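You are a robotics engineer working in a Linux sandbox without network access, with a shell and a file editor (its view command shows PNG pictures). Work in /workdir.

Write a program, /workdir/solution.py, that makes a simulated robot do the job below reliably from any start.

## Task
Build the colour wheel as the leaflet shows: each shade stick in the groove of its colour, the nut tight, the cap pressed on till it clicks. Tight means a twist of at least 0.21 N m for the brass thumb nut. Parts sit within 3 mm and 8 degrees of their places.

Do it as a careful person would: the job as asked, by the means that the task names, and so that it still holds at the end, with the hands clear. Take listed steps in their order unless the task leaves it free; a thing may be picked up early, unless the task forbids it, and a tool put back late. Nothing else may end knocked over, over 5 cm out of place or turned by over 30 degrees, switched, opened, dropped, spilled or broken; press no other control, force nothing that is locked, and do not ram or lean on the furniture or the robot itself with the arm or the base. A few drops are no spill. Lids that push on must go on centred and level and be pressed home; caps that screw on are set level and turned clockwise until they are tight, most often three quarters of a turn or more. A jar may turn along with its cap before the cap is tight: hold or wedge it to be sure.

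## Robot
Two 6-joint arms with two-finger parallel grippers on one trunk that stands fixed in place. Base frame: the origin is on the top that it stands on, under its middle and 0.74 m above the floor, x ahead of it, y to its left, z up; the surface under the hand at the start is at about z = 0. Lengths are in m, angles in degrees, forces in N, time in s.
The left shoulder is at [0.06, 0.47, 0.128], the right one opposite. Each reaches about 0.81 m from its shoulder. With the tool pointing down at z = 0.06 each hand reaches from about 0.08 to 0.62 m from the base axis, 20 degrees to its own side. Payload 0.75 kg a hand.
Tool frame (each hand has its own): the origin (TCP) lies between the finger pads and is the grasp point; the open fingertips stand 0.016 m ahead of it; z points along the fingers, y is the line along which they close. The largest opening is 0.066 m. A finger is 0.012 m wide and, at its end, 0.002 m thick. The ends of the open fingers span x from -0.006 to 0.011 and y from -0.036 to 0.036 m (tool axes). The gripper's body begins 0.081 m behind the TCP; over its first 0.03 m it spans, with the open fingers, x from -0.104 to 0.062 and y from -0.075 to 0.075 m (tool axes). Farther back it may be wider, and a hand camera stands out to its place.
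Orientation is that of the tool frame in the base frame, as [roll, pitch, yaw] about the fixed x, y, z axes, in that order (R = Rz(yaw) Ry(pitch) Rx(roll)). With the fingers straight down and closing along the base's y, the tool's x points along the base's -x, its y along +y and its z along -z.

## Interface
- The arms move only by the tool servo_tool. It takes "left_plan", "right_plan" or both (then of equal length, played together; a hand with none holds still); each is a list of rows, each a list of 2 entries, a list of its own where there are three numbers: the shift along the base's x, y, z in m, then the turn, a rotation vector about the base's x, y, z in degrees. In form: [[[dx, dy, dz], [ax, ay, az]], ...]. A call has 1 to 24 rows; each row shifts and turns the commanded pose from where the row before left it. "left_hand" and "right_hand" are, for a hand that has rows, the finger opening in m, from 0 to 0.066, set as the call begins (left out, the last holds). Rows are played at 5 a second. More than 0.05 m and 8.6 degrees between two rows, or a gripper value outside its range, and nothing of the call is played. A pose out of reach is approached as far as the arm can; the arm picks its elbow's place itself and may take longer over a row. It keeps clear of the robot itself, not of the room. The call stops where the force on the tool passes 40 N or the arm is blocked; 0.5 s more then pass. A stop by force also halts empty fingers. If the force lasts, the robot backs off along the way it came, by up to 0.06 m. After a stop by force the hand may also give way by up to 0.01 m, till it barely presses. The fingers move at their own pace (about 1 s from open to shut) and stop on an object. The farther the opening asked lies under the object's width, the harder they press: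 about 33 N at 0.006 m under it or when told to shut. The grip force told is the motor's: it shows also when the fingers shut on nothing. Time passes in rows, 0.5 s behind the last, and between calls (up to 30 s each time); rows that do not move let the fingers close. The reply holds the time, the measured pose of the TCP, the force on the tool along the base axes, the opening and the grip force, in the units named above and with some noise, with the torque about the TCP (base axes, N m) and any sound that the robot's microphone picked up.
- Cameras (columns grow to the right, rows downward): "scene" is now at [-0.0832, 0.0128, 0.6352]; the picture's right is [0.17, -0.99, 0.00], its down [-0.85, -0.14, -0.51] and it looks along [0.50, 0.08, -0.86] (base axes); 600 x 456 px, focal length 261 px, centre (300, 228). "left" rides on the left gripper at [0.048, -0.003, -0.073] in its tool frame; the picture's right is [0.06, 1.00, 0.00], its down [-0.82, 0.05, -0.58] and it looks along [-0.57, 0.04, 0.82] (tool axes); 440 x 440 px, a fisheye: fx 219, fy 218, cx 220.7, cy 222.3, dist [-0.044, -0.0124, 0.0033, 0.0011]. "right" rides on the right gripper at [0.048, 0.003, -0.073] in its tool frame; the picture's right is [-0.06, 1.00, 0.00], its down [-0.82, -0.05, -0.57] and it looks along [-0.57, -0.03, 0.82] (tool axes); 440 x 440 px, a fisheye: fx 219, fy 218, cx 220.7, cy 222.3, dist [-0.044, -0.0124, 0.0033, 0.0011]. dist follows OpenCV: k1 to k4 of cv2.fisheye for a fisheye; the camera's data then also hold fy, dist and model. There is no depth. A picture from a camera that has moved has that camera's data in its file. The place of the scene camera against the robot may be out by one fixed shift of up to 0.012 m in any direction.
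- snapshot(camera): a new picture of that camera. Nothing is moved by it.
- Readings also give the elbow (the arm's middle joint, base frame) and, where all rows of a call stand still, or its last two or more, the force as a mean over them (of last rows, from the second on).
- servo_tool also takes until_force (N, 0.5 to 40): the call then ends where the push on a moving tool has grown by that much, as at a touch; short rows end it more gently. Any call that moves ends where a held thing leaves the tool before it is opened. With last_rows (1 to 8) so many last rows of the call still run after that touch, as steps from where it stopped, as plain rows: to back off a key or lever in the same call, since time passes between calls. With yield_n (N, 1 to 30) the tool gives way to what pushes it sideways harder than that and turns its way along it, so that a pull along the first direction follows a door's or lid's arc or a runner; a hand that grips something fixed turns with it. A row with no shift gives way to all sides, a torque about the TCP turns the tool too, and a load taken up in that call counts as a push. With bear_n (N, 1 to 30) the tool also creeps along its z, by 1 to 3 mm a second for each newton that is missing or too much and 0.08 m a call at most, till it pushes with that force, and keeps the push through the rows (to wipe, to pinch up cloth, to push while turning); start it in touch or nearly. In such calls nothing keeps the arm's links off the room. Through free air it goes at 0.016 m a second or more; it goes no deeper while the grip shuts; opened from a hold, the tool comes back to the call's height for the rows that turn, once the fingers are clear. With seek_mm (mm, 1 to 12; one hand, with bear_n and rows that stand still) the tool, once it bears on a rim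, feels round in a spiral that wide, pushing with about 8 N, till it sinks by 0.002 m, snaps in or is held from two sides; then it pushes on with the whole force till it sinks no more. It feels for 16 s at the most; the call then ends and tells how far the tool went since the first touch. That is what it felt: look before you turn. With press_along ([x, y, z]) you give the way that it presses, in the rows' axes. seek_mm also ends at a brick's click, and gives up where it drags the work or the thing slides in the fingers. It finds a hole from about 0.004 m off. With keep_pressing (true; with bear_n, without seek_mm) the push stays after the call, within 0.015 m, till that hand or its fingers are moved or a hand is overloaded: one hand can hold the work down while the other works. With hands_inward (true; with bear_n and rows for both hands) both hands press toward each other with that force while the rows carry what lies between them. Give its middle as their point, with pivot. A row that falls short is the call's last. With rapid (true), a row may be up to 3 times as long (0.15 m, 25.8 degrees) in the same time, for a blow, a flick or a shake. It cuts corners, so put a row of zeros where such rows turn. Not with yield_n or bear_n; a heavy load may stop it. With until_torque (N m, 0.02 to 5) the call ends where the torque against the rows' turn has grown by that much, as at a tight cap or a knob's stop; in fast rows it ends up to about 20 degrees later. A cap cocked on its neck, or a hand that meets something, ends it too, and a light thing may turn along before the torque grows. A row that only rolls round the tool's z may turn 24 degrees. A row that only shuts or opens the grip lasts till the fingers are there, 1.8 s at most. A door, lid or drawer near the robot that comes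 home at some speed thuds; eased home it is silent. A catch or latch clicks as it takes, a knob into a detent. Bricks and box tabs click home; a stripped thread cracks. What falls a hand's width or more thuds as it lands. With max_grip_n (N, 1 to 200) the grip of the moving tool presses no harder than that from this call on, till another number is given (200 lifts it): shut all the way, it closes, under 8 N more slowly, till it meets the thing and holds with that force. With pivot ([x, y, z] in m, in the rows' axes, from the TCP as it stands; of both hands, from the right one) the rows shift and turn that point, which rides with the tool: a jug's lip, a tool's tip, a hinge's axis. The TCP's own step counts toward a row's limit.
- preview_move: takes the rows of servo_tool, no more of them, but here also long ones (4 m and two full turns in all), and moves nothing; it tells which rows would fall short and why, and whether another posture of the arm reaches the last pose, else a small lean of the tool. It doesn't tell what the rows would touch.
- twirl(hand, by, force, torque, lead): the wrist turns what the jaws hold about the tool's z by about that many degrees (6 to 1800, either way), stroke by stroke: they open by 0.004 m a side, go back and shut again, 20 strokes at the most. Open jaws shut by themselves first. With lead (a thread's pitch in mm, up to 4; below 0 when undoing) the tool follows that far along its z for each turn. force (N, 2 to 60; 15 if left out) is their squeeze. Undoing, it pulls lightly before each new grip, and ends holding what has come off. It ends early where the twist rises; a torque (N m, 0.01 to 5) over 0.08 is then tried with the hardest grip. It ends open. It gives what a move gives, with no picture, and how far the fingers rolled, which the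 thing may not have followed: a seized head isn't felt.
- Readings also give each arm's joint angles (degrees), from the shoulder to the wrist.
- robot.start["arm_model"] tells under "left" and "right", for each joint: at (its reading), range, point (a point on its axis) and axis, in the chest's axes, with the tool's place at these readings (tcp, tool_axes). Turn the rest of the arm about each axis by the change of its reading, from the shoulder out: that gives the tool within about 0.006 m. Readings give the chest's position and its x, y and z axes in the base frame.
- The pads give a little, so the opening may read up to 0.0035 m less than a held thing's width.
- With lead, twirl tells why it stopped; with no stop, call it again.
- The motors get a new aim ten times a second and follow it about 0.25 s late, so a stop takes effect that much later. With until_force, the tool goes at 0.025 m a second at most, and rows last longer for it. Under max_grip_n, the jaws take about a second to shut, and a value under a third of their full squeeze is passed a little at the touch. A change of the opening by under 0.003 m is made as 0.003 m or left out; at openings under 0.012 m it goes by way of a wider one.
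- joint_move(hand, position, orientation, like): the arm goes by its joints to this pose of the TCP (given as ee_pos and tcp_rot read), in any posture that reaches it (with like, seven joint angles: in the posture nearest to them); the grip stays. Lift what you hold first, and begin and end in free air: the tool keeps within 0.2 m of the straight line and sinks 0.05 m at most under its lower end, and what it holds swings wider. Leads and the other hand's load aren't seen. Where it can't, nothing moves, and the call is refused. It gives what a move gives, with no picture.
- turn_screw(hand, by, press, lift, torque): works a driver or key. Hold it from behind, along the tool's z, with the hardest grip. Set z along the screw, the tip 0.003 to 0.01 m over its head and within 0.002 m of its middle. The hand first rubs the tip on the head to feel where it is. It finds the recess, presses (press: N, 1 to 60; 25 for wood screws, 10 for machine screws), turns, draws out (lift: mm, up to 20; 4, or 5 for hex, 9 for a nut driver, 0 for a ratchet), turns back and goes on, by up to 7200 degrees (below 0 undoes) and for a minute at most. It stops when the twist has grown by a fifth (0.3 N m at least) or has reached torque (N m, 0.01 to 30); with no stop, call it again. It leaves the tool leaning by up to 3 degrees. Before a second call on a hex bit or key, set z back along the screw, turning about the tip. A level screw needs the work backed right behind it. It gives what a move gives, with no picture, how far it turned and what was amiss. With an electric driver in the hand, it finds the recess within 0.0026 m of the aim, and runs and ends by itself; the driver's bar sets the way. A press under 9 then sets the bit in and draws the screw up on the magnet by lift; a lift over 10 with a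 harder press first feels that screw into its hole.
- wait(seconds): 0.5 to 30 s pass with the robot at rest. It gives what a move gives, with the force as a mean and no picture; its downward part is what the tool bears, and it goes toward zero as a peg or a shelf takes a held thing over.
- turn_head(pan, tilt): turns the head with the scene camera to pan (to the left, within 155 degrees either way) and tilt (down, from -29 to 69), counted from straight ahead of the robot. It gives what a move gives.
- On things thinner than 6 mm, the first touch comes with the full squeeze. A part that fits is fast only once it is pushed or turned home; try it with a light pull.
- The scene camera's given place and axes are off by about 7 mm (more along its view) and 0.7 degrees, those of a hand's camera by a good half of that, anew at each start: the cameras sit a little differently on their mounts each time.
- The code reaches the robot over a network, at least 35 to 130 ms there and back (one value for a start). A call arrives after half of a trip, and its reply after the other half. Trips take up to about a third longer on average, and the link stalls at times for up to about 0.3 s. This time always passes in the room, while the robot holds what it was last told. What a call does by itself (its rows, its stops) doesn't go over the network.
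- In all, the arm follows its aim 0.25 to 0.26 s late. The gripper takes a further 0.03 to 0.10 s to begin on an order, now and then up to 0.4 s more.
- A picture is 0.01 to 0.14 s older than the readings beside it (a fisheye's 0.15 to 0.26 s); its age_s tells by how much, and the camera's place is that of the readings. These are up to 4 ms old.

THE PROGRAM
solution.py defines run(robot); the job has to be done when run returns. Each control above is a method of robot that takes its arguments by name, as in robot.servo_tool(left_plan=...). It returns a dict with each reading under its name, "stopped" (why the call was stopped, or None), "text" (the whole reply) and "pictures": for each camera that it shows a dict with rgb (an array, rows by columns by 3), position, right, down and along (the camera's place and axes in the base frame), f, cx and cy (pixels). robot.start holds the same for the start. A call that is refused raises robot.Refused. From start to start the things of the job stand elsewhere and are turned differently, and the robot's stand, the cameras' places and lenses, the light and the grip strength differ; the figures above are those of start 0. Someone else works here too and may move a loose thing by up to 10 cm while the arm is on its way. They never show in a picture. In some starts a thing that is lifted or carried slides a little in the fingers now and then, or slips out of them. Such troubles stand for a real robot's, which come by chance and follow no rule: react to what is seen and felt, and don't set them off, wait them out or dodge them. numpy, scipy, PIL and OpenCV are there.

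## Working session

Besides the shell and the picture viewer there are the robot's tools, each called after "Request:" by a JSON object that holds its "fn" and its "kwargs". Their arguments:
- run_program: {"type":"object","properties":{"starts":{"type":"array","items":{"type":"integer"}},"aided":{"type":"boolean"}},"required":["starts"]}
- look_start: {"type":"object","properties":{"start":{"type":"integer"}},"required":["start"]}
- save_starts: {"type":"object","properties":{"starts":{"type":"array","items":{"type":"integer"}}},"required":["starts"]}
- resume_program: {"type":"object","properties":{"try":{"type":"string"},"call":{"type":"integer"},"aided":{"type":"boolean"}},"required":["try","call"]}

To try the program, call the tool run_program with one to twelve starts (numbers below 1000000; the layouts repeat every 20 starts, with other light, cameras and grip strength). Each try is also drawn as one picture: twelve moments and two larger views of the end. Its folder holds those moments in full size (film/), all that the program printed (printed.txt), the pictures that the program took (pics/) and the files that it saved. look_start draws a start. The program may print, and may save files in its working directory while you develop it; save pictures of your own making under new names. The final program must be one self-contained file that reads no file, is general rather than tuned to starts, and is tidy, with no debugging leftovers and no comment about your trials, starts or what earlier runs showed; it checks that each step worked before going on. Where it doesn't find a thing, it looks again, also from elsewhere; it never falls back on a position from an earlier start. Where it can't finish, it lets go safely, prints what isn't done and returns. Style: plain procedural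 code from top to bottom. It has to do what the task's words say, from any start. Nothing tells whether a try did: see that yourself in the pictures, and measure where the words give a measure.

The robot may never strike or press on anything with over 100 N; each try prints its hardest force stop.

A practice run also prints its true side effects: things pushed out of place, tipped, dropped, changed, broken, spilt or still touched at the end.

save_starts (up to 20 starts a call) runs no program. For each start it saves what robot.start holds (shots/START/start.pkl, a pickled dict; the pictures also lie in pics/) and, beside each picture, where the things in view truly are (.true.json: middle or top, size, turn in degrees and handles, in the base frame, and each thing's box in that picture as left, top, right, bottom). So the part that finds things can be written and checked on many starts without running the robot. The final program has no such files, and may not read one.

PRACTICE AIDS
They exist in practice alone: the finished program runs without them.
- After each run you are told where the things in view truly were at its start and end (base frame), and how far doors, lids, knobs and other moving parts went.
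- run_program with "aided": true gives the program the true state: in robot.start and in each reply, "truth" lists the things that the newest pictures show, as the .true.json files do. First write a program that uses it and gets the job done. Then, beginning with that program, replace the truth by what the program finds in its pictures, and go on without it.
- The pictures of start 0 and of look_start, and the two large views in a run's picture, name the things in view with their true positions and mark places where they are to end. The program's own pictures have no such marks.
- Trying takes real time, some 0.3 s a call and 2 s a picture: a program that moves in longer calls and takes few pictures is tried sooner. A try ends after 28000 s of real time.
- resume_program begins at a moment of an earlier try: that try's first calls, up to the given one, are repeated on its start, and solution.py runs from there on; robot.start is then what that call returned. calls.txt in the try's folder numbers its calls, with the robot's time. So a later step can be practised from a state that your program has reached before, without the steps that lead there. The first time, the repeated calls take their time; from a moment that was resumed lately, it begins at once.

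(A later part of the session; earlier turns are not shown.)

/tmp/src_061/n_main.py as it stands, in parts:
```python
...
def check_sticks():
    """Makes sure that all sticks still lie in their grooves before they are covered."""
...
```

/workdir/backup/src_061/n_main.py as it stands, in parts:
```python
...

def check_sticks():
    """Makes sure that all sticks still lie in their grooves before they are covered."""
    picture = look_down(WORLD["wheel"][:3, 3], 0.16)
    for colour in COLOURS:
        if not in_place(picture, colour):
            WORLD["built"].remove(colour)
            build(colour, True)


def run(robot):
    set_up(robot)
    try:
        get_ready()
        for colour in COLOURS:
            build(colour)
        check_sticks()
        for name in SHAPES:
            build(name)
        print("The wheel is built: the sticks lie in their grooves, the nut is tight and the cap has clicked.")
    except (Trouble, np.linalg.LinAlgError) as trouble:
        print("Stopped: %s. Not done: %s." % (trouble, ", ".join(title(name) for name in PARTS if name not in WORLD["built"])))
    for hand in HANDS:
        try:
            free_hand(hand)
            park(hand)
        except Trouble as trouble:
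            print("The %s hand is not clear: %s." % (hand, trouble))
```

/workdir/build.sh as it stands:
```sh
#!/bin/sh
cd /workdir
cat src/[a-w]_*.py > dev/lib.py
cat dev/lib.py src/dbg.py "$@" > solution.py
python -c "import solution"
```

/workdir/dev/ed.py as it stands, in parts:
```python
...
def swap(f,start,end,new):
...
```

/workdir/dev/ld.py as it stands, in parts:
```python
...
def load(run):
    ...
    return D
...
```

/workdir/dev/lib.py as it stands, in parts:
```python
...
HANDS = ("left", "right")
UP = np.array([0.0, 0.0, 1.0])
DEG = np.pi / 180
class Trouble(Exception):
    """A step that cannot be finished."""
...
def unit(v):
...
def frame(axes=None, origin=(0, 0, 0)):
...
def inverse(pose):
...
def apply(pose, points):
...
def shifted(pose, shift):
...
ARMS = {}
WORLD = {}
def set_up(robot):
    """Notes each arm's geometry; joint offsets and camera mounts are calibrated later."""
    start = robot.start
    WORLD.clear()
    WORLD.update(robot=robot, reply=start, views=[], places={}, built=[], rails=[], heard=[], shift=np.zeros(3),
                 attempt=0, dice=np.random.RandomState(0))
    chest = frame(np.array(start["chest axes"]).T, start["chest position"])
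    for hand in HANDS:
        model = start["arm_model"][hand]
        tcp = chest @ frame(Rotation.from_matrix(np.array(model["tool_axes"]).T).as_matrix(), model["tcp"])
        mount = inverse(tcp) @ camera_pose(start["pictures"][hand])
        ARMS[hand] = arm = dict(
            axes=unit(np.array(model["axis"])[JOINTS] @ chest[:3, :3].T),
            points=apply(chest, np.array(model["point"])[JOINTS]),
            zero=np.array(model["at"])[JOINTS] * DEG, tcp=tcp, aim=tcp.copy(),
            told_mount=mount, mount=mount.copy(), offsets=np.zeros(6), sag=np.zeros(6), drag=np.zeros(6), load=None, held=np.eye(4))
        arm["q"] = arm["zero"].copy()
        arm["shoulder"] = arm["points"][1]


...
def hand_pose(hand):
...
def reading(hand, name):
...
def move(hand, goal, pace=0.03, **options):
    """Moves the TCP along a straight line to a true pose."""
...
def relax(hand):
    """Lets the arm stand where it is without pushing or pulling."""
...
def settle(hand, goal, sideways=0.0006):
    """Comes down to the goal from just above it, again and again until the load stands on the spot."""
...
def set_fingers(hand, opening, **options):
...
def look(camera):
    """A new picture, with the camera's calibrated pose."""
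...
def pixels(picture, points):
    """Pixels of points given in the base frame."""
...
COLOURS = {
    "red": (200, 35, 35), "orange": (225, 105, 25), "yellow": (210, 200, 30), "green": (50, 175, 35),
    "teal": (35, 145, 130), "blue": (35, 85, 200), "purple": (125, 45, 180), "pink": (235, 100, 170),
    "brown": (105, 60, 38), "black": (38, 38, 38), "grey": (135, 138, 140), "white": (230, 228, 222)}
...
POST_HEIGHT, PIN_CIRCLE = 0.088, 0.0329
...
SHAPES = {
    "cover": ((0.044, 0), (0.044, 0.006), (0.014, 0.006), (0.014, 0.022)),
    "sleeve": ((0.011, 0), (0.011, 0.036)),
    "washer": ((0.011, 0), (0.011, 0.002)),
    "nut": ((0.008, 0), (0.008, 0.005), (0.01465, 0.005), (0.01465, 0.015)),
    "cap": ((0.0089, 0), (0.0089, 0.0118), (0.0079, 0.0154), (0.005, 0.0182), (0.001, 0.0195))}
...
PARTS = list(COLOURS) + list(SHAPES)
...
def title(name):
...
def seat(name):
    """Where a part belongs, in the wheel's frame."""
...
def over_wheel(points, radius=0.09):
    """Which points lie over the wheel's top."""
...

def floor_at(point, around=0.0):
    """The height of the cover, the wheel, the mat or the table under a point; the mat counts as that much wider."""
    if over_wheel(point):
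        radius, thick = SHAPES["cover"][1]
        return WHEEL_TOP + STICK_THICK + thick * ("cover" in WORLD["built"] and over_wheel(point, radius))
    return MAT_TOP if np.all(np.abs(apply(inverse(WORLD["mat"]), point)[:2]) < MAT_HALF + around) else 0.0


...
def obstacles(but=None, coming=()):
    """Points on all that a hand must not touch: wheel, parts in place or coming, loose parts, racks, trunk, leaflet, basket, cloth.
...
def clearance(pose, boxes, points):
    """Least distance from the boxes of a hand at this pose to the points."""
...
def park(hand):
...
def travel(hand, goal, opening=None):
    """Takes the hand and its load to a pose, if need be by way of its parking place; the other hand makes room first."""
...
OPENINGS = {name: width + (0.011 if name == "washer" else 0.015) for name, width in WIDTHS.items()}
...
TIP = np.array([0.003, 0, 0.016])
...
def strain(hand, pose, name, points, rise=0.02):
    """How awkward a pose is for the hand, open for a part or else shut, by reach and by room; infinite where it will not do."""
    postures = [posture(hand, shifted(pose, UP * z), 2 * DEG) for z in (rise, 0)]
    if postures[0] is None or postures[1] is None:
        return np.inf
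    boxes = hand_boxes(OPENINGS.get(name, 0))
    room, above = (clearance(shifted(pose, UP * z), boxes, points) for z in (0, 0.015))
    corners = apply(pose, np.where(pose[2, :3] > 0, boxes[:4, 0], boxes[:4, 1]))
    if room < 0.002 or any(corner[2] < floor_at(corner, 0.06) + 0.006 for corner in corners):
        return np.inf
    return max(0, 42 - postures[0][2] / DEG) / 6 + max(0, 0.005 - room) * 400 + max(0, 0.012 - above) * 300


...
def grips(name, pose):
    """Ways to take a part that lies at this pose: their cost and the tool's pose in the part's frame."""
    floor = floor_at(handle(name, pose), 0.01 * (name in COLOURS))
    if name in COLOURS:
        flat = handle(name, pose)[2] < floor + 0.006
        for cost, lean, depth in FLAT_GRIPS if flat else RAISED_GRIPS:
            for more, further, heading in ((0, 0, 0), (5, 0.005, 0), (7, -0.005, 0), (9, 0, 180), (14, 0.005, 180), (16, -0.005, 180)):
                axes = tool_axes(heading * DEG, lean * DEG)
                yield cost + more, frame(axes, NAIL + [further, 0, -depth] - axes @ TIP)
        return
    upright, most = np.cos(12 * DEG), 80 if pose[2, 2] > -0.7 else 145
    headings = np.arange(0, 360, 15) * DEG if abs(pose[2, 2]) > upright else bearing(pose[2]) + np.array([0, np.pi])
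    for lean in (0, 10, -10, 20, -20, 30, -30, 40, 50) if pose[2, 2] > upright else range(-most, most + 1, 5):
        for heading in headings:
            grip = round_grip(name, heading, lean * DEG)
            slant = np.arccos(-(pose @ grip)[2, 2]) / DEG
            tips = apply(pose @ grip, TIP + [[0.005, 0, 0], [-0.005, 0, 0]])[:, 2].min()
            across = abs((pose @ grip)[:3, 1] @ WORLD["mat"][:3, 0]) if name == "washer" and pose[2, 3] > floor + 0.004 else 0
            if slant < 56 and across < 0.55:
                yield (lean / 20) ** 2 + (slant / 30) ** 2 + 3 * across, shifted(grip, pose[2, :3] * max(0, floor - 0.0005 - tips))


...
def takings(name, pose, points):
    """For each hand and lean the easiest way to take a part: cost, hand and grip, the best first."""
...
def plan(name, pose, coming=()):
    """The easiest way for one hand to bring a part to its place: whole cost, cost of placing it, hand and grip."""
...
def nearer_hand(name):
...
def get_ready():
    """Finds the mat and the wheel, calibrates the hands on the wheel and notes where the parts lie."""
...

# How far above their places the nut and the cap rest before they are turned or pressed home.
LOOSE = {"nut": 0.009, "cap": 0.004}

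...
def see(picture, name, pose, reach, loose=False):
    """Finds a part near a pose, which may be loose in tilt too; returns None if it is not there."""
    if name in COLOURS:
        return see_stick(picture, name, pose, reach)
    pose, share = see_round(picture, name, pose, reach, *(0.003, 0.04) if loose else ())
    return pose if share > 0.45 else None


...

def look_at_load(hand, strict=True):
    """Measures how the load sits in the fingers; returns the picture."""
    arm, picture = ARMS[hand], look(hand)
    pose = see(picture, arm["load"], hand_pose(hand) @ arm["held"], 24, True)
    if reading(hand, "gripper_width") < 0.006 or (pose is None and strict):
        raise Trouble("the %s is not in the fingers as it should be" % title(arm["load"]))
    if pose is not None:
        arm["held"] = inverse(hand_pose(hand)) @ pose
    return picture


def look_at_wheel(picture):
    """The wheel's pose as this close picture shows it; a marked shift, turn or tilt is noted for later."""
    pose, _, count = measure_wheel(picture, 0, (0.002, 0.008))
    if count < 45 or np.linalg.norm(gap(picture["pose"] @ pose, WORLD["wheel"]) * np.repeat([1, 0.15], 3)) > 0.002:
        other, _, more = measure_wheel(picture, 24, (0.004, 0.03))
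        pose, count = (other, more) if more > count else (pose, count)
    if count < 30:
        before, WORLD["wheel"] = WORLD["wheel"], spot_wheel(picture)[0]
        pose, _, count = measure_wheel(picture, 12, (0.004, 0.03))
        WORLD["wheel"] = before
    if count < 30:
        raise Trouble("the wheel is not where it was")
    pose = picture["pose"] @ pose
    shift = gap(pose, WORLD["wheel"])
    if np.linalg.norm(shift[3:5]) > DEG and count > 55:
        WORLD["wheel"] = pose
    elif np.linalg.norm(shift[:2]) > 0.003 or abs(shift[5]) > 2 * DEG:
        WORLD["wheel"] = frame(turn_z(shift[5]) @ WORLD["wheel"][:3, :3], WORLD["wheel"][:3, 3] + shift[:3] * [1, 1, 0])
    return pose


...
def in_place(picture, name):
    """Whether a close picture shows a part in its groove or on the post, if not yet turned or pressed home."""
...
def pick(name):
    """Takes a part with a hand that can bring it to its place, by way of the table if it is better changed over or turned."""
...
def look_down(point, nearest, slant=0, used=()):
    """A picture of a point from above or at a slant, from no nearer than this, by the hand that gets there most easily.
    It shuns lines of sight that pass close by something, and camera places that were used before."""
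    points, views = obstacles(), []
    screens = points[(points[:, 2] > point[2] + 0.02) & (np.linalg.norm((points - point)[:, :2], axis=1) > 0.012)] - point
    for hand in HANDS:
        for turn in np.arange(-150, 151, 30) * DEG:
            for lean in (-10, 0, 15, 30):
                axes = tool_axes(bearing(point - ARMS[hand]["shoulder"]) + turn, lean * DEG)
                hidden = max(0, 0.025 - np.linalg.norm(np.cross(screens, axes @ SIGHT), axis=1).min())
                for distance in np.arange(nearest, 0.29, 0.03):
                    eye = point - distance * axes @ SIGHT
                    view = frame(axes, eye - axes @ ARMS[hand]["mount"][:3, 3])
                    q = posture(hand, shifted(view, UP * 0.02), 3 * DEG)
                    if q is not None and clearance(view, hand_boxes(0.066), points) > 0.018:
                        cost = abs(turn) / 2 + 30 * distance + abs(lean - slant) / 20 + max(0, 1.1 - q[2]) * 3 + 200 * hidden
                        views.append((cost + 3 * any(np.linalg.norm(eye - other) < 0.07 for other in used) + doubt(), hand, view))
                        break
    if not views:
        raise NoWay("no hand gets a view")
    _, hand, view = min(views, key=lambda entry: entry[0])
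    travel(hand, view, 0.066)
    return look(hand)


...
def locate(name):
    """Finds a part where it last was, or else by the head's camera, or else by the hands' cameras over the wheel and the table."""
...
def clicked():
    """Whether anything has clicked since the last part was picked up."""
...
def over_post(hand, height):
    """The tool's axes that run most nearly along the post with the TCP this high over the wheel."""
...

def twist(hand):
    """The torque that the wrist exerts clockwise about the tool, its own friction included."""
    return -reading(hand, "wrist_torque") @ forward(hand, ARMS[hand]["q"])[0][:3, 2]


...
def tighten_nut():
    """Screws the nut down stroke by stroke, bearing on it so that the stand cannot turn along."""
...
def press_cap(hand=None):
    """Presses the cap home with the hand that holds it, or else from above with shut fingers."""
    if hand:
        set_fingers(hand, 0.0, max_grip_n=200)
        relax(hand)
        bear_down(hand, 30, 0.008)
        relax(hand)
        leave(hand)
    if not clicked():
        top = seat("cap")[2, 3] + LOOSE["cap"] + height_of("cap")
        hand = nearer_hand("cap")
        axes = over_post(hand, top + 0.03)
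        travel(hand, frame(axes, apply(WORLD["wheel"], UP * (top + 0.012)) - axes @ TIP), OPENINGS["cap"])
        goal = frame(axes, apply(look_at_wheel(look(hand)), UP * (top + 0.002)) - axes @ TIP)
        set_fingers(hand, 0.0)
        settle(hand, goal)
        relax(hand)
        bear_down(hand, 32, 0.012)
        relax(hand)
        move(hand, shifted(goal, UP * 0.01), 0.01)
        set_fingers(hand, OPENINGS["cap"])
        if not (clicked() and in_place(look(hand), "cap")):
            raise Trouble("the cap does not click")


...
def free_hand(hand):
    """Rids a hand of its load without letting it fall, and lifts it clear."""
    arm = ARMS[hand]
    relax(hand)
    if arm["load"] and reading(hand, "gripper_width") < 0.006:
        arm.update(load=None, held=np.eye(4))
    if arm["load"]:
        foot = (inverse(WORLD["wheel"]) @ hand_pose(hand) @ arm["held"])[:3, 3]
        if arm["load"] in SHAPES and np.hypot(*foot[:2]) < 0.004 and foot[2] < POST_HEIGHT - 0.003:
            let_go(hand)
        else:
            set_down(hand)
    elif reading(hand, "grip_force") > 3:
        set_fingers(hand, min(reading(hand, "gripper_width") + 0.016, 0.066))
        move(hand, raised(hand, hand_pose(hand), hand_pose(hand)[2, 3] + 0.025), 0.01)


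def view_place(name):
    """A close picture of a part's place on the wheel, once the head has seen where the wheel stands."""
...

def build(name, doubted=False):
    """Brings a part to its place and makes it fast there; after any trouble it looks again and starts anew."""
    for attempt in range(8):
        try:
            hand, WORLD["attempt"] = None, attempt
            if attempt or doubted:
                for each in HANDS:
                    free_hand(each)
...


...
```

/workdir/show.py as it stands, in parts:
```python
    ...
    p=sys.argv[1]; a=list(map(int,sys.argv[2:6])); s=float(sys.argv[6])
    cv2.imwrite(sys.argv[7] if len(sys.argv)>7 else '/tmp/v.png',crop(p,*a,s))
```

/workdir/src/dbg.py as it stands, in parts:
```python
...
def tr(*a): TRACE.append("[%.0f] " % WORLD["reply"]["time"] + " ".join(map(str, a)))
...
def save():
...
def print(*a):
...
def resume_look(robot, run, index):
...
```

```bash
cd /workdir && awk '/BUILT sleeve/{f=1} f' runs/068_start613/trace.txt | awk -F'[][]' '$2<=790' | grep -v "step err\|PLAN\|travel" | cut -c1-150 | head -60
```

```text
[616] BUILT sleeve call 478
[622] look 127 right call 482
[622]    anyhow washer [ 270.5 -136.7   14.9] [ 0.1 -0.  -0. ] 0.83 True
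[622]   INSPECT washer [ 274. -138.    8.] [0. 0. 0.] True
[634] look 128 right call 486
[634]    see washer [ 0.2 -0.9  2. ] [0. 0. 0.] at [ 270.7 -137.6   16.8] [0. 0. 0.] share 0.63
[636] look 129 right call 489
[636]    see washer [-0.2 -0.1  0.3] [ 0.  -0.1 -0. ] at [ 270.5 -137.7   17.1] [ 0.  -0.1  0. ] share 0.82
[639]    fingers 0.0 0.0212 16.1
[641] look 130 right call 494
[641]    see washer [ 0.2 -0.5 -0.3] [-0.5  0.3 -0. ] at [ 270.7 -138.4   31.6] [-0.7  0.5  0. ] share 0.59
[641]    held [ 2.  -0.2 12.8] [ 179.6   -0.6 -180. ] in seat [  -0.  -138.8  -75.8] [-0.6  0.5  1. ]
[647] look 131 right call 498
[647]    see washer [ 0.3 -0.1 -0.6] [-0.2 -0.1  0. ] at [273.2  -0.4 147.8] [-0.2  0.1 59.2] share 0.57
[647]    held [ 1.7 -0.3 13.5] [ 179.4   -0.5 -180. ] in seat [ 0.1 -0.9 40.5] [-0.2  0.1 60.1]
[647]    wheel [ 0.1  0.4 -0.1] [ 0.  -0.1  0. ] 101
[647] look 132 right call 499
[647]    see washer [ 0.1  0.1 -0.2] [-0.2 -0.2  0. ] at [273.2  -0.3 147.6] [-0.4 -0.1 59.2] share 0.59
[647]    held [ 1.6 -0.3 13.6] [ 179.3   -0.3 -180. ] in seat [ 0.1 -0.7 40.4] [-0.4 -0.1 60.1]
[649] look 133 right call 502
[649]    see washer None at None share 0.43
[649] PRINT Trouble with the washer: the washer is not in the fingers as it should be.
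[663] look 134 right call 508
[663]    see washer [-0.6  0.1  1. ] [-0.   0.1 -0. ] at [ 99.1 -58.2  25.5] [0.2 0.  0.2] share 0.78
[663]    held [ 2.2 -0.2 12.6] [ 179.2   -0.4 -180. ] in seat [-173.   -61.4  -81.9] [0.2 0.  1.1]
[667]    fingers 0.033 0.0322 0.0
[673] look 135 scene call 515
[678] look 136 right call 517
[678]    wheel [-0.2  0.5 -0.2] [-0.2 -0.   0.1] 136
[678]    see washer [-0.2  0.2 -1.4] [-0.6  1.2 -0. ] at [272.7   1.2 105.7] [-0.8  1.1 -0.8] share 0.60
[678]    misplaced washer [inf inf inf inf]
[687] look 137 left call 521
[687]    anyhow washer [ 99.8 -59.7   2.3] [ 0. -0. -0.] 0.91 True
[687]   INSPECT washer [ 99.7 -59.6   5. ] [-0.  -0.  -0.1] True
[692] look 138 left call 523
[692]    see washer [-0.1  0.4  0.1] [ 0. -0. -0.] at [ 99.7 -59.2   2.3] [ 0. -0. -0.] share 0.73
[694] look 139 left call 526
[694]    see washer [ 0.5 -0.4 -1. ] [0.1 0.1 0. ] at [100.2 -59.7   1.4] [0.1 0.1 0. ] share 0.69
[700]    fingers 0.0 0.0212 15.0
[701] look 140 left call 533
[701]    see washer [-0.3  0.8  0.9] [ 0. -0.  0.] at [ 99.9 -59.4  18.9] [-0.1  0.1 -0.1] share 0.69
[701]    held [ 2.5  0.2 14.5] [-180.    -0.1  164.9] in seat [-172.1  -62.5  -88.5] [-0.1  0.   0.9]
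[709] look 141 left call 538
[709]    see washer [ 0.8 -0.  -1.7] [-1.9 -0.3  0. ] at [273.7  -0.2 153.1] [ -2.   -0.4 -60.6] share 0.69
[709]    held [ 1.8  0.4 16.2] [178.2   0.2 164.9] in seat [ 0.6 -0.6 45.8] [ -1.9  -0.4 -59.7]
[709]    wheel [-0.1 -0.2 -0.3] [-0.2  0.   0. ] 99
[709] look 142 left call 539
[709]    see washer [ 1.1 -0.4 -1.7] [ 0.7 -1.1 -0. ] at [273.8  -1.4 151.4] [ -1.2  -1.5 -60.6] share 0.69
[709]    held [ 0.6  0.2 17.9] [178.9   1.3 164.9] in seat [ 0.8 -1.8 44.1] [ -1.2  -1.5 -59.7]
[715] look 143 left call 546
[715]    see washer [ 0.5 -0.1 -1. ] [ 0.7 -0.9 -0. ] at [273.3  -0.5 136.2] [  0.5  -1.1 -61.1] share 0.59
[715]    held [ 0.   0.2 18.9] [179.6   2.2 164.9] in seat [ 0.3 -0.9 28.9] [  0.6  -1.1 -60.2]
[724] look 144 left call 557
[724]    see washer [ 0.1 -0.1 -0.1] [ 0.2 -0.8 -0. ] at [273.    0.7 138.5] [  0.1  -0.9 -61. ] share 0.59
[724]    held [-0.   0.2 19. ] [179.8   3.  164.9] in seat [-0.1  0.3 31.2] [  0.1  -0.9 -60.1]
[726] look 145 left call 560
[726]    see washer None at None share 0.45
[726] PRINT Trouble with the washer: the washer is not in the fingers as it should be.
[728]    fingers 0.033 0.0329 0.0
[734] look 146 scene call 566
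```

```bash
cd /workdir && cat > /tmp/v.py <<'E'
import sys; sys.path.insert(0,'/workdir')
from dev.off import *
tiles=[]
def tile(D,i,tag,centre=None):
    p=at(D,i); h=p['hand']; a=ARMS[h]
    T=hand_pose(h)@a['held'] if a['load'] else WORLD['wheel']@frame(None,UP*(centre or 0.06))
    c=pixels(p,T[:3,3]).astype(int); x0,y0=np.clip(c-45,0,350)
    t=cv2.resize(p['rgb'][y0:y0+90,x0:x0+90,::-1],(270,270),interpolation=cv2.INTER_CUBIC)
    cv2.putText(t,'%s %d'%(tag,i),(3,14),0,.5,(0,255,255),1); tiles.append(t)
D=pickle.load(open('/workdir/runs/068_start613/log.pkl','rb'))
for i in (130,131,133,140,141,143,144,145): tile(D,i,'613')
for i in (147,148): tile(D,i,'613',0.08)
D=pickle.load(open('/workdir/runs/068_start619/log.pkl','rb'))
idx=[i for i,e in enumerate(D['log']) if 735<e['time']<790 and e['camera']!='scene']
for i in idx[:5]: tile(D,i,'619')
tiles+=[tiles[0]*0]*(-len(tiles)%5)
cv2.imwrite('/tmp/v.png',np.vstack([np.hstack(tiles[k:k+5]) for k in range(0,len(tiles),5)]))
E
python3 /tmp/v.py; awk -F'[][]' '$2>=722 && $2<=790' runs/068_start619/trace.txt | grep "washer\|look" | grep -v PLAN | cut -c1-140 | tail -18; awk -F'[][]' '$2>=735 && $2<=790' runs/068_start613/trace.txt | grep "washer" | grep -v PLAN | cut -c1-140
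```

```text
[750] look 146 scene call 577
[756] look 147 right call 580
[756]    see washer None at None share 0.40
[756]    misplaced washer [inf inf inf inf]
[758] look 148 right call 582
[758]    anyhow washer [267.2 -57.7 112.2] [0. 0. 0.] 0.72 True
[758]   INSPECT washer [267.6 -57.2 113.9] [-0.2  0.1 59.3] True
[761] look 149 right call 584
[761]    see washer None at None share 0.45
[761] PRINT Trouble with the washer: the washer is not where it was.
[767] look 150 scene call 589
[773] look 151 right call 592
[773]    see washer None at None share 0.36
[773]    misplaced washer [inf inf inf inf]
[778] look 152 scene call 595
[784] look 153 right call 597
[784]    anyhow washer [275.8 -57.3  54.1] [-0.1 -0.   0. ] 0.4 True
[784]   INSPECT washer [289.  -82.5  55.5] [0. 0. 0.] False
[739]    see washer [ 0.2  0.6 -2. ] [-0.  1.  0.] at [273.6   1.6 105.3] [-0.1  0.9 -0.9] share 0.60
[739]    misplaced washer [inf inf inf inf]
[746]    anyhow washer [273.1   0.7 132.8] [  1.2  32.3 120.1] 0.67 True
[746]   INSPECT washer [272.7   0.9 132.1] [ -0.3  -0.3 -60.8] True
[746] PRINT Trouble with the washer: no hand reaches the washer.
[757]    see washer [ 0.1  0.3 -1.5] [0.3 0.4 0. ] at [273.6   1.2 105.7] [ 0.2  0.3 -0.9] share 0.60
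[757]    misplaced washer [inf inf inf inf]
[764]    anyhow washer [273.2   0.9 132.2] [-3.  19.2 90. ] 0.65 True
[764]   INSPECT washer [273.1   0.7 132.8] [  1.2  32.3 120.1] True
[764] PRINT Trouble with the washer: no hand reaches the washer.
[775]    see washer [ 0.9 -2.2 -3.8] [3.1 2.7 0.1] at [273.9  -2.5 103.6] [ 3.   2.8 -0.9] share 0.71
[775]    misplaced washer [inf inf inf inf]
[782]    anyhow washer [263.9 -12.5 127. ] [-0.  0. -0.] 0.41 True
[782]   INSPECT washer [273.2   0.9 132.2] [-3.  19.2 90. ] False
```

View /tmp/v.png

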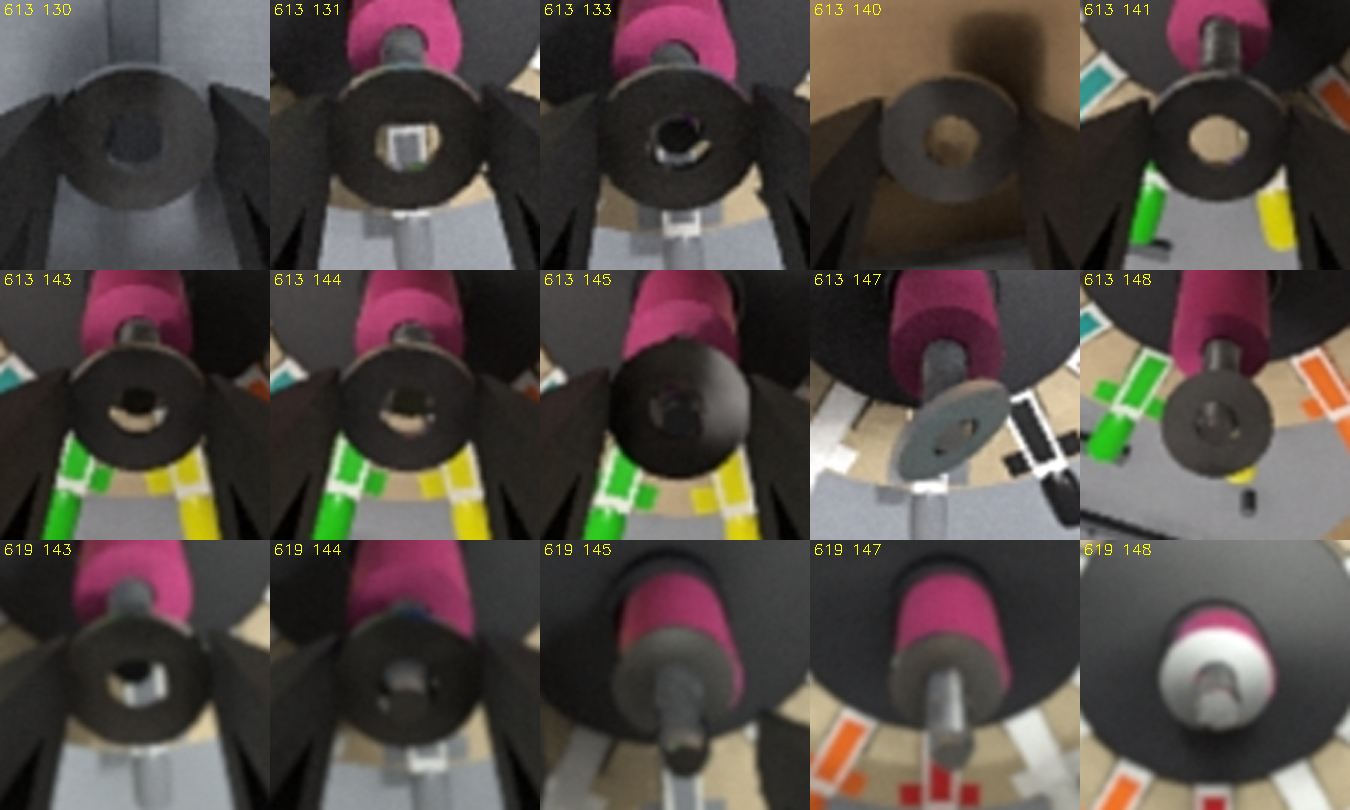

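```bash
cd /workdir && python3 - <<'E'
import glob,re,numpy as np
np.set_printoptions(precision=2,suppress=True,linewidth=200)
dr={}; sh={}; ip=[]
for f in sorted(glob.glob('/workdir/runs/06[4-8]_*/trace.txt')):
    L=open(f).read().split('\n'); first=None; name=None
    for k,l in enumerate(L):
        if 'fingers 0.0 ' in l: first=None
        m=re.search(r'see (cover|sleeve|washer|nut|cap) .*share ([\d.]+)',l)
        if m and ' held ' in L[k+1]:
            name=m.group(1); sh.setdefault(name,[]).append(float(m.group(2)))
            v=np.array(re.findall(r'\[([^\]]*)\]',L[k+1])[1].split(),float)
            if first is None: first=v
            else: dr.setdefault(name,[]).append(v-first)
        if m and m.group(1)=='washer' and 'misplaced' in L[k+1]: ip.append((float(m.group(2)),'inf' not in L[k+1]))
for n in dr:
    d=np.array(dr[n]); print(n,len(d),'dz pct',np.percentile(d[:,2],[2,10,50,90,98]),'dx',np.percentile(d[:,0],[2,10,50,90,98]),'share',np.percentile(sh[n],[0,5,50]))
print(sorted(ip))
E
```

```text
cover 124 dz pct [-0.45 -0.2   0.    0.3   0.92] dx [-0.2  -0.1   0.    0.07  0.3 ] share [0.5  0.54 0.65]
sleeve 128 dz pct [-0.3 -0.2  0.1  0.3  0.6] dx [-0.55 -0.1   0.1   0.3   0.35] share [0.7  0.83 0.89]
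washer 129 dz pct [-2.09 -1.3   0.3   1.7   3.34] dx [-1.4  -0.8  -0.1   0.8   1.24] share [0.5  0.54 0.67]
nut 120 dz pct [-0.52 -0.2   0.    0.41  1.06] dx [-0.4  -0.11  0.1   0.3   0.7 ] share [0.67 0.74 0.85]
cap 122 dz pct [-1.86 -1.4  -0.6   0.38  0.9 ] dx [-0.3  -0.1   0.3   0.5   0.96] share [0.67 0.75 0.89]
[(0.36, False), (0.39, False), (0.4, False), (0.46, True), (0.46, True), (0.48, True), (0.5, True), (0.5, True), (0.51, True), (0.51, True), (0.52, True), (0.52, True), (0.52, True), (0.53, True), (0.53, True), (0.53, True), (0.54, True), (0.54, True), (0.54, True), (0.54, True), (0.55, True), (0.57, True), (0.57, True), (0.59, True), (0.59, True), (0.6, False), (0.6, False), (0.6, False), (0.61, True), (0.62, False), (0.62, True), (0.64, False), (0.66, False), (0.66, True), (0.67, True), (0.67, True), (0.69, True), (0.71, False), (0.79, True), (0.8, True), (0.84, True)]
```

```bash
cd /workdir && cp dev/lib.py dev/lib_old.py && python3 - <<'E'
from dev.ed import *
sub('k_sticks.py','''    return pose if share > 0.45 else None
''','''    return pose if share > (0.33 if loose and name == "washer" else 0.45) else None
''')
swap('k_sticks.py','def look_at_load','def look_at_wheel','''def look_at_load(hand, strict=True):
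    """Measures how the load sits in the fingers; returns the picture.
    The washer's faint outline hardly tells its distance, so that is kept unless it has slid."""
    arm, picture = ARMS[hand], look(hand)
    before = hand_pose(hand) @ arm["held"]
    pose = see(picture, arm["load"], before, 24, True)
    if reading(hand, "gripper_width") < 0.006 or (pose is None and strict):
        raise Trouble("the %s is not in the fingers as it should be" % title(arm["load"]))
    if pose is not None:
        known, seen = ((at - picture["pose"])[:3, 3] for at in (before, pose))
        if arm["load"] == "washer" and np.linalg.norm(unit(seen) - unit(known)) < 0.014:
            pose = shifted(pose, unit(seen) * np.linalg.norm(known) - seen)
        arm["held"] = inverse(hand_pose(hand)) @ pose
    return picture


''')
sub('h_plan.py','''    room, above = (clearance(shifted(pose, UP * z), boxes, points) for z in (0, 0.015))
    corners = apply(pose, np.where(pose[2, :3] > 0, boxes[:4, 0], boxes[:4, 1]))
    if room < 0.002 or any(corner[2] < floor_at(corner, 0.06) + 0.006 for corner in corners):
        return np.inf
    return max(0, 42 - postures[0][2] / DEG) / 6 + max(0, 0.005 - room) * 400 + max(0, 0.012 - above) * 300
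''','''    rooms = [clearance(shifted(pose, UP * z), boxes, points) for z in (0, 0.007, 0.015, 0.025)]
    corners = apply(pose, np.where(pose[2, :3] > 0, boxes[:4, 0], boxes[:4, 1]))
    if min(rooms) < 0.002 or any(corner[2] < floor_at(corner, 0.06) + 0.006 for corner in corners):
        return np.inf
    return max(0, 42 - postures[0][2] / DEG) / 6 + max(0, 0.005 - min(rooms)) * 400 + max(0, 0.012 - rooms[2]) * 300
''')
sub('h_plan.py','by reach and by room; infinite','by reach and by room on the way down to it; infinite')
sub('h_plan.py','''    upright, most = np.cos(12 * DEG), 80 if pose[2, 2] > -0.7 else 145
''','''    upright, most = np.cos(12 * DEG), 80 if pose[2, 2] > -0.7 else 145
    on_rail = name == "washer" and pose[2, 3] > floor + 0.004 and not over_wheel(pose[:3, 3])
''')
sub('h_plan.py','''WORLD["mat"][:3, 0]) if name == "washer" and pose[2, 3] > floor + 0.004 else 0
''','''WORLD["mat"][:3, 0]) * on_rail
''')
sub('g_way.py','''def floor_at(point''','''def on_post(pose, depth):
    """Whether a round part at this pose is over the post, with its foot at least this far below the tip."""
    foot = apply(inverse(WORLD["wheel"]), pose[:3, 3])
    return np.hypot(*foot[:2]) < 0.004 and foot[2] < POST_HEIGHT - depth


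def floor_at(point''')
sub('l_search.py','by the hand that gets there most easily','by the free hand that gets there most easily')
sub('l_search.py','''    for hand in HANDS:
        for turn in np.arange(-150''','''    for hand in [hand for hand in HANDS if not ARMS[hand]["load"]]:
        for turn in np.arange(-150''')
sub('m_nut.py','the nut and the cap\n','the washer, the nut and the cap\n')
sub('m_nut.py','''def twist(hand):''','''def tips_at(axes, wheel, height):
    """The pose that brings the fingertips on to the post's axis, this high over the wheel."""
    return frame(axes, apply(wheel, UP * height) - axes @ TIP)


def push_washer():
    """Pushes a washer that may hang on the post down it, a fingertip on either side; tells whether it then lies in its place."""
    hand = nearer_hand("washer")
    axes = over_post(hand, POST_HEIGHT + 0.04)
    travel(hand, tips_at(axes, WORLD["wheel"], POST_HEIGHT + 0.02), OPENINGS["washer"])
    wheel = look_at_wheel(look(hand))
    above = tips_at(axes, wheel, POST_HEIGHT + 0.011)
    set_fingers(hand, 0.013)
    settle(hand, above)
    move(hand, tips_at(axes, wheel, seat("nut")[2, 3] + 0.006), 0.003)
    relax(hand)
    set_fingers(hand, OPENINGS["washer"])
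    move(hand, above, 0.01)
    return in_place(look(hand), "washer")


def twist(hand):''')
sub('m_nut.py','''frame(axes, apply(WORLD["wheel"], UP * (top + 0.012)) - axes @ TIP)''','''tips_at(axes, WORLD["wheel"], top + 0.012)''')
sub('m_nut.py','''frame(axes, apply(look_at_wheel(look(hand)), UP * (top + 0.002)) - axes @ TIP)''','''tips_at(axes, look_at_wheel(look(hand)), top + 0.002)''')
sub('n_main.py','''        foot = (inverse(WORLD["wheel"]) @ hand_pose(hand) @ arm["held"])[:3, 3]
        if arm["load"] in SHAPES and np.hypot(*foot[:2]) < 0.004 and foot[2] < POST_HEIGHT - 0.003:
''','''        if arm["load"] in SHAPES and on_post(hand_pose(hand) @ arm["held"], 0.003 if arm["load"] == "cap" else 0.01):
''')
swap('n_main.py','def build(name','    for hand in HANDS:\n        try:','''def check_sticks():
    """A stick that neither a view of the whole wheel nor a closer one shows in its groove no longer counts as built."""
    picture = look_down(WORLD["wheel"][:3, 3], 0.16)
    strays = [colour for colour in COLOURS if not (in_place(picture, colour) or in_place(view_place(colour), colour))]
    WORLD["built"] = [name for name in WORLD["built"] if name not in strays]
    if strays:
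        raise Trouble("the %s is not seen in its groove" % title(strays[0]))


def there_after_all(name):
    """Frees the hands after trouble, and tells whether the part is in its place or can be pushed there."""
    for hand in HANDS:
        free_hand(hand)
    if in_place(view_place(name), name):
        return True
    may_hang = on_post(WORLD["places"][name], -0.004) if name in WORLD["places"] else WORLD["attempt"] > 1
    return name == "washer" and may_hang and push_washer()


def build(name):
    """Brings a part to its place and makes it fast there.
    The sticks are checked before the cover is fetched, and again if that may have disturbed them."""
    hand, again = None, WORLD["attempt"] > 0
    if not (again and there_after_all(name)):
        if name == "cover" and not again:
            check_sticks()
        if again or name in SHAPES or name not in WORLD["places"]:
            locate(name)
        close_by = np.linalg.norm((WORLD["places"][name] - WORLD["wheel"])[:2, 3]) < 0.15
        hand, hold = pick(name)
        if name == "cover" and (again or close_by):
            check_sticks()
        (seat_stick if name in COLOURS else put_on_post)(hand, hold)
    WORLD["built"].append(name)
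    WORLD["places"].pop(name, None)
    if name == "nut":
        tighten_nut()
    if name == "cap":
        press_cap(hand)


def build_all():
    """Builds the parts in their order; after any trouble it starts anew with the first one that is missing."""
    attempts = dict.fromkeys(PARTS, 0)
    while len(WORLD["built"]) < len(PARTS):
        name = next(name for name in PARTS if name not in WORLD["built"])
        if attempts[name] == 8:
            raise Trouble("the %s could not be put in its place" % title(name))
        WORLD["attempt"] = attempts[name]
        attempts[name] += 1
        try:
            build(name)
        except (Trouble, np.linalg.LinAlgError, WORLD["robot"].Refused) as trouble:
            WORLD["built"] = [other for other in WORLD["built"] if other != name]
            print("Trouble with the %s: %s." % (title(name), trouble))


def run(robot):
    set_up(robot)
    try:
        get_ready()
        build_all()
        check_sticks()
        print("The wheel is built: the sticks lie in their grooves, the nut is tight and the cap has clicked.")
    except (Trouble, np.linalg.LinAlgError, robot.Refused) as trouble:
        print("Stopped: %s. Not done: %s." % (trouble, ", ".join(title(name) for name in PARTS if name not in WORLD["built"]) or "the last check"))
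''')
E
grep -n '"built"\]' src/[a-m]_*.py | cut -c1-170
```

```text
src/d_wheel.py:25:        spots += [(0.054, 0), (0.072, 0), (0.095, 0)] if colour in WORLD["built"] else [(0.042, 0), (0.052, 0), (0.074, 0)]
src/d_wheel.py:40:            if colour not in WORLD["built"]:
src/e_stick.py:21:    edge = np.array([point for point in edge if "cover" not in WORLD["built"] or point[0] > 0.014])
src/e_stick.py:59:    return end > body - 0.04 or "cover" in WORLD["built"]
src/g_way.py:40:        return WHEEL_TOP + STICK_THICK + thick * ("cover" in WORLD["built"] and over_wheel(point, radius))
src/g_way.py:71:    wheel += [apply(seat(name), outline(name)) for name in WORLD["built"] + list(coming) if name != but]
src/i_find.py:52:    poses = dict(WORLD["places"], **{other: WORLD["wheel"] @ seat(other) for other in WORLD["built"]})
```

```bash
cd /workdir && ./build.sh && nproc && cat > /tmp/cmp.py <<'E'
import sys,glob,pickle,os; sys.path.insert(0,'/workdir')
os.environ['OMP_NUM_THREADS']='1'; os.environ['OPENBLAS_NUM_THREADS']='1'
import numpy as np, importlib
from multiprocessing import Pool
def job(run):
    import dev.lib as N, dev.lib_old as O
    out=[]
    order=['ready']+N.PARTS
    for prev,name in zip(order,N.PARTS):
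        f='%s/mark_%s.pkl'%(run,prev)
        if not os.path.exists(f): continue
        r=[]
        for L in (O,N):
            w,a=pickle.loads(pickle.load(open(f,'rb'))); L.WORLD.clear(); L.WORLD.update(w); L.ARMS.update(a); L.WORLD['attempt']=0
            if name not in L.WORLD['places']: break
            pose=L.WORLD['places'][name]
            p=L.plan(name,pose); t=L.takings(name,pose,L.obstacles(name))[0]
            r.append((round(p[0],1),p[2],round(t[0],1)))
        if len(r)==2 and (r[0][1]!=r[1][1] or abs(min(r[0][0],99)-min(r[1][0],99))>0.5 or abs(min(r[0][2],99)-min(r[1][2],99))>0.5): out.append((name,r))
    return run,out
if __name__=='__main__':
    with Pool(4) as P:
        for run,out in P.imap(job,sorted(glob.glob('/workdir/runs/06[68]_*'))): print(run[-12:],[(n,[tuple(map(str,x)) for x in r]) for n,r in out],flush=True)
E
timeout 560 python3 /tmp/cmp.py
```

```text
2
066_start600 []
066_start601 []
066_start602 []
066_start605 []
066_start606 []
066_start608 []
066_start609 []
066_start611 []
066_start612 []
066_start617 []
068_start603 []
068_start604 []
068_start607 []
068_start610 []
068_start613 []
068_start614 []
068_start615 []
068_start616 []
068_start618 []
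068_start619 []
068_start622 []
```

```bash
cd /workdir && cat > src/x9.py <<'E'

CASES = {549: ("068_start616", 109, "cover", 0), 571: ("068_start616", 112, "cover", 1), 734: ("068_start613", 146, "washer", 1), 622: ("068_start613", 127, "washer", 0)}
def run(robot):
    try:
        t = round(robot.start["time"]); key = min(CASES, key=lambda k: abs(k - t))
        folder, index, last, tried = CASES[key]
        resume_look(robot, folder, index)
        attempts = {n: int(n in WORLD["built"]) for n in PARTS}; attempts[last] = tried
        if key == 571:
            try: check_sticks()
            except Trouble as trouble: print("Trouble", trouble)
        while last not in WORLD["built"]:
            name = next(name for name in PARTS if name not in WORLD["built"])
            if attempts[name] == 4: break
            WORLD["attempt"] = attempts[name]; attempts[name] += 1
            try: build(name)
            except Trouble as trouble:
                WORLD["built"] = [other for other in WORLD["built"] if other != name]
                print("Trouble with the %s: %s." % (title(name), trouble))
        check_sticks(); print("done", WORLD["built"][-3:])
        for hand in HANDS: free_hand(hand); park(hand)
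    except Exception: traceback.print_exc()
    tr("END"); save()
E
./build.sh src/x9.py; sed -n '408,412p;421,425p' runs/068_start616/calls.txt; sed -n '481,483p;564,567p' runs/068_start613/calls.txt
```

```text
408 545.1 s snapshot
409 548.8 s servo_tool
410 548.9 s snapshot
411 556.5 s servo_tool
412 557.9 s servo_tool
421 569.9 s servo_tool
422 571.3 s servo_tool
423 571.4 s snapshot
424 578.8 s servo_tool
425 584.2 s servo_tool
481 622.1 s servo_tool
482 622.2 s snapshot
483 628.6 s servo_tool
564 730.7 s joint_move
565 734.3 s servo_tool
566 734.3 s snapshot
567 738.8 s servo_tool
```

Request:
{"fn": "resume_program", "kwargs": {"try": "068_start616", "call": 410}}

```text
start 616: the program ran to its end; ended at 677 s after 76 calls; force stops 0; side effects: none; picture: runs/069_start616/film.png
truly, at the start (base frame, m): wheel stand middle [0.265, -0.002, 0.071], turned -90.0 degrees; red shade stick middle [0.287, 0.25, 0.019], turned 90.0 degrees; orange shade stick middle [0.331, -0.229, 0.019], turned -90.0 degrees; yellow shade stick middle [0.155, 0.25, 0.019], turned 90.0 degrees; green shade stick middle [0.199, -0.229, 0.019], turned -90.0 degrees; teal shade stick middle [0.375, 0.25, 0.019], turned 90.0 degrees; blue shade stick middle [0.243, -0.229, 0.019], turned -90.0 degrees; purple shade stick middle [0.199, 0.25, 0.019], turned 90.0 degrees; pink shade stick middle [0.375, -0.229, 0.019], turned -90.0 degrees; brown shade stick middle [0.155, -0.229, 0.019], turned -90.0 degrees; black shade stick middle [0.331, 0.25, 0.019], turned 90.0 degrees; grey shade stick middle [0.287, -0.229, 0.019], turned -90.0 degrees; white shade stick middle [0.243, 0.25, 0.019], turned 90.0 degrees; black wheel cover middle [0.335, 0.145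, 0.019], turned -90.0 degrees; pink grip sleeve middle [0.372, -0.101, 0.026], turned -80.0 degrees; wide washer middle [0.265, -0.14, 0.017], turned -90.0 degrees
truly, at the end (base frame, m): wheel stand middle [0.265, -0.002, 0.071], turned -90.0 degrees; red shade stick middle [0.331, -0.002, 0.048], turned 0.0 degrees; orange shade stick middle [0.323, -0.035, 0.048], turned -30.0 degrees; yellow shade stick middle [0.298, -0.059, 0.048], turned -60.0 degrees; green shade stick middle [0.265, -0.068, 0.048], turned -90.0 degrees; teal shade stick middle [0.231, -0.059, 0.048], turned -120.0 degrees; blue shade stick middle [0.207, -0.036, 0.048], turned -150.0 degrees; purple shade stick middle [0.199, -0.002, 0.048], turned -180.0 degrees; pink shade stick middle [0.207, 0.031, 0.048], turned 150.0 degrees; brown shade stick middle [0.232, 0.055, 0.048], turned 120.0 degrees; black shade stick middle [0.265, 0.065, 0.048], turned 90.0 degrees; grey shade stick middle [0.299, 0.056, 0.048], turned 60.0 degrees; white shade stick middle [0.323, 0.031, 0.048], turned 30.0 degrees; black wheel cover middle [0.265, -0.001, 0.06], turned -32.0 degrees; pink grip sleeve middle [0.372, -0.101, 0.026], turned -80.0 degrees; wide washer middle [0.265, -0.14, 0.017], turned -90.0 degrees
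[672] done ['grey', 'white', 'cover']
```

Request:
{"fn": "resume_program", "kwargs": {"try": "068_start616", "call": 423}}

```text
start 616: the program ran to its end; ended at 1704 s after 292 calls; force stops 1, the hardest at 48 N; side effects: none; picture: runs/070_start616/film.png
truly, at the start (base frame, m): wheel stand middle [0.265, -0.002, 0.071], turned -90.0 degrees; red shade stick middle [0.287, 0.25, 0.019], turned 90.0 degrees; orange shade stick middle [0.331, -0.229, 0.019], turned -90.0 degrees; yellow shade stick middle [0.155, 0.25, 0.019], turned 90.0 degrees; green shade stick middle [0.199, -0.229, 0.019], turned -90.0 degrees; teal shade stick middle [0.375, 0.25, 0.019], turned 90.0 degrees; blue shade stick middle [0.243, -0.229, 0.019], turned -90.0 degrees; purple shade stick middle [0.199, 0.25, 0.019], turned 90.0 degrees; pink shade stick middle [0.375, -0.229, 0.019], turned -90.0 degrees; brown shade stick middle [0.155, -0.229, 0.019], turned -90.0 degrees; black shade stick middle [0.331, 0.25, 0.019], turned 90.0 degrees; grey shade stick middle [0.287, -0.229, 0.019], turned -90.0 degrees; white shade stick middle [0.243, 0.25, 0.019], turned 90.0 degrees; black wheel cover middle [0.335, 0.145, 0.019], turned -90.0 degrees; pink grip sleeve middle [0.372, -0.101, 0.026], turned -80.0 degrees; wide washer middle [0.265, -0.14, 0.017], turned -90.0 degrees
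truly, at the end (base frame, m): wheel stand middle [0.265, -0.002, 0.071], turned -90.0 degrees; red shade stick middle [0.331, -0.003, 0.048], turned 0.0 degrees; orange shade stick middle [0.323, -0.035, 0.048], turned -30.0 degrees; yellow shade stick middle [0.298, -0.06, 0.048], turned -60.0 degrees; green shade stick middle [0.265, -0.069, 0.048], turned -90.0 degrees; teal shade stick middle [0.232, -0.06, 0.048], turned -120.0 degrees; blue shade stick middle [0.207, -0.036, 0.048], turned -150.0 degrees; purple shade stick middle [0.199, -0.002, 0.048], turned -180.0 degrees; pink shade stick middle [0.207, 0.031, 0.048], turned 150.0 degrees; brown shade stick middle [0.232, 0.055, 0.048], turned 120.0 degrees; black shade stick middle [0.265, 0.065, 0.048], turned 90.0 degrees; grey shade stick middle [0.213, 0.258, 0.018], turned -46.0 degrees; white shade stick middle [0.323, 0.031, 0.048], turned 30.0 degrees; black wheel cover middle [0.337, 0.139, 0.019], turned -82.0 degrees; pink grip sleeve middle [0.372, -0.101, 0.026], turned -80.0 degrees; wide washer middle [0.265, -0.14, 0.017], turned -90.0 degrees
[608] Trouble the grey stick is not seen in its groove
[1115] Trouble with the grey stick: the grey stick is not to be found.
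[1616] Trouble with the grey stick: the grey stick is not to be found.
[1679] Trouble with the grey stick: stopped (left hand): the force on the tool passed its limit at 48 N (the readings are from after the stop).
Traceback (most recent call last):
  File "solution.py", line 2101, in run
    check_sticks(); print("done", WORLD["built"][-3:])
    ~~~~~~~~~~~~^^
  File "solution.py", line 1922, in check_sticks
    raise Trouble("the %s is not seen in its groove" % title(strays[0]))
<run_path>.Trouble: the grey stick is not seen in its groove
```

Request:
{"fn": "resume_program", "kwargs": {"try": "068_start613", "call": 566}}

```text
start 613: the program ran to its end; ended at 781 s after 32 calls; force stops 0; side effects: none; picture: runs/071_start613/film.png
truly, at the start (base frame, m): wheel stand middle [0.27, 0.002, 0.071], turned -91.0 degrees; red shade stick middle [0.295, 0.253, 0.019], turned 89.0 degrees; orange shade stick middle [0.333, -0.227, 0.019], turned -91.0 degrees; yellow shade stick middle [0.163, 0.255, 0.019], turned 89.0 degrees; green shade stick middle [0.201, -0.225, 0.019], turned -91.0 degrees; teal shade stick middle [0.383, 0.252, 0.019], turned 89.0 degrees; blue shade stick middle [0.245, -0.225, 0.019], turned -91.0 degrees; purple shade stick middle [0.207, 0.254, 0.019], turned 89.0 degrees; pink shade stick middle [0.377, -0.227, 0.019], turned -91.0 degrees; brown shade stick middle [0.157, -0.224, 0.019], turned -91.0 degrees; black shade stick middle [0.339, 0.252, 0.019], turned 89.0 degrees; grey shade stick middle [0.289, -0.226, 0.019], turned -91.0 degrees; white shade stick middle [0.251, 0.253, 0.019], turned 89.0 degrees; black wheel cover middle [0.342, 0.148, 0.019], turned -91.0 degrees; pink grip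 sleeve middle [0.338, -0.122, 0.026], turned 47.0 degrees; wide washer middle [0.268, -0.136, 0.017], turned -91.0 degrees
truly, at the end (base frame, m): wheel stand middle [0.27, 0.002, 0.071], turned -91.0 degrees; red shade stick middle [0.337, 0.001, 0.048], turned -1.0 degrees; orange shade stick middle [0.327, -0.033, 0.048], turned -31.0 degrees; yellow shade stick middle [0.303, -0.056, 0.048], turned -59.0 degrees; green shade stick middle [0.269, -0.064, 0.048], turned -91.0 degrees; teal shade stick middle [0.236, -0.055, 0.048], turned -121.0 degrees; blue shade stick middle [0.212, -0.031, 0.048], turned -150.0 degrees; purple shade stick middle [0.203, 0.003, 0.048], turned 179.0 degrees; pink shade stick middle [0.213, 0.036, 0.048], turned 149.0 degrees; brown shade stick middle [0.238, 0.06, 0.048], turned 119.0 degrees; black shade stick middle [0.271, 0.068, 0.048], turned 89.0 degrees; grey shade stick middle [0.304, 0.059, 0.048], turned 60.0 degrees; white shade stick middle [0.328, 0.034, 0.048], turned 30.0 degrees; black wheel cover middle [0.27, 0.002, 0.06], turned -32.0 degrees; pink grip sleeve middle [0.269, 0.001, 0.088], turned 17.0 degrees; wide washer middle [0.27, 0.002, 0.107], turned -163.0 degrees
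[775] done ['cover', 'sleeve', 'washer']
```

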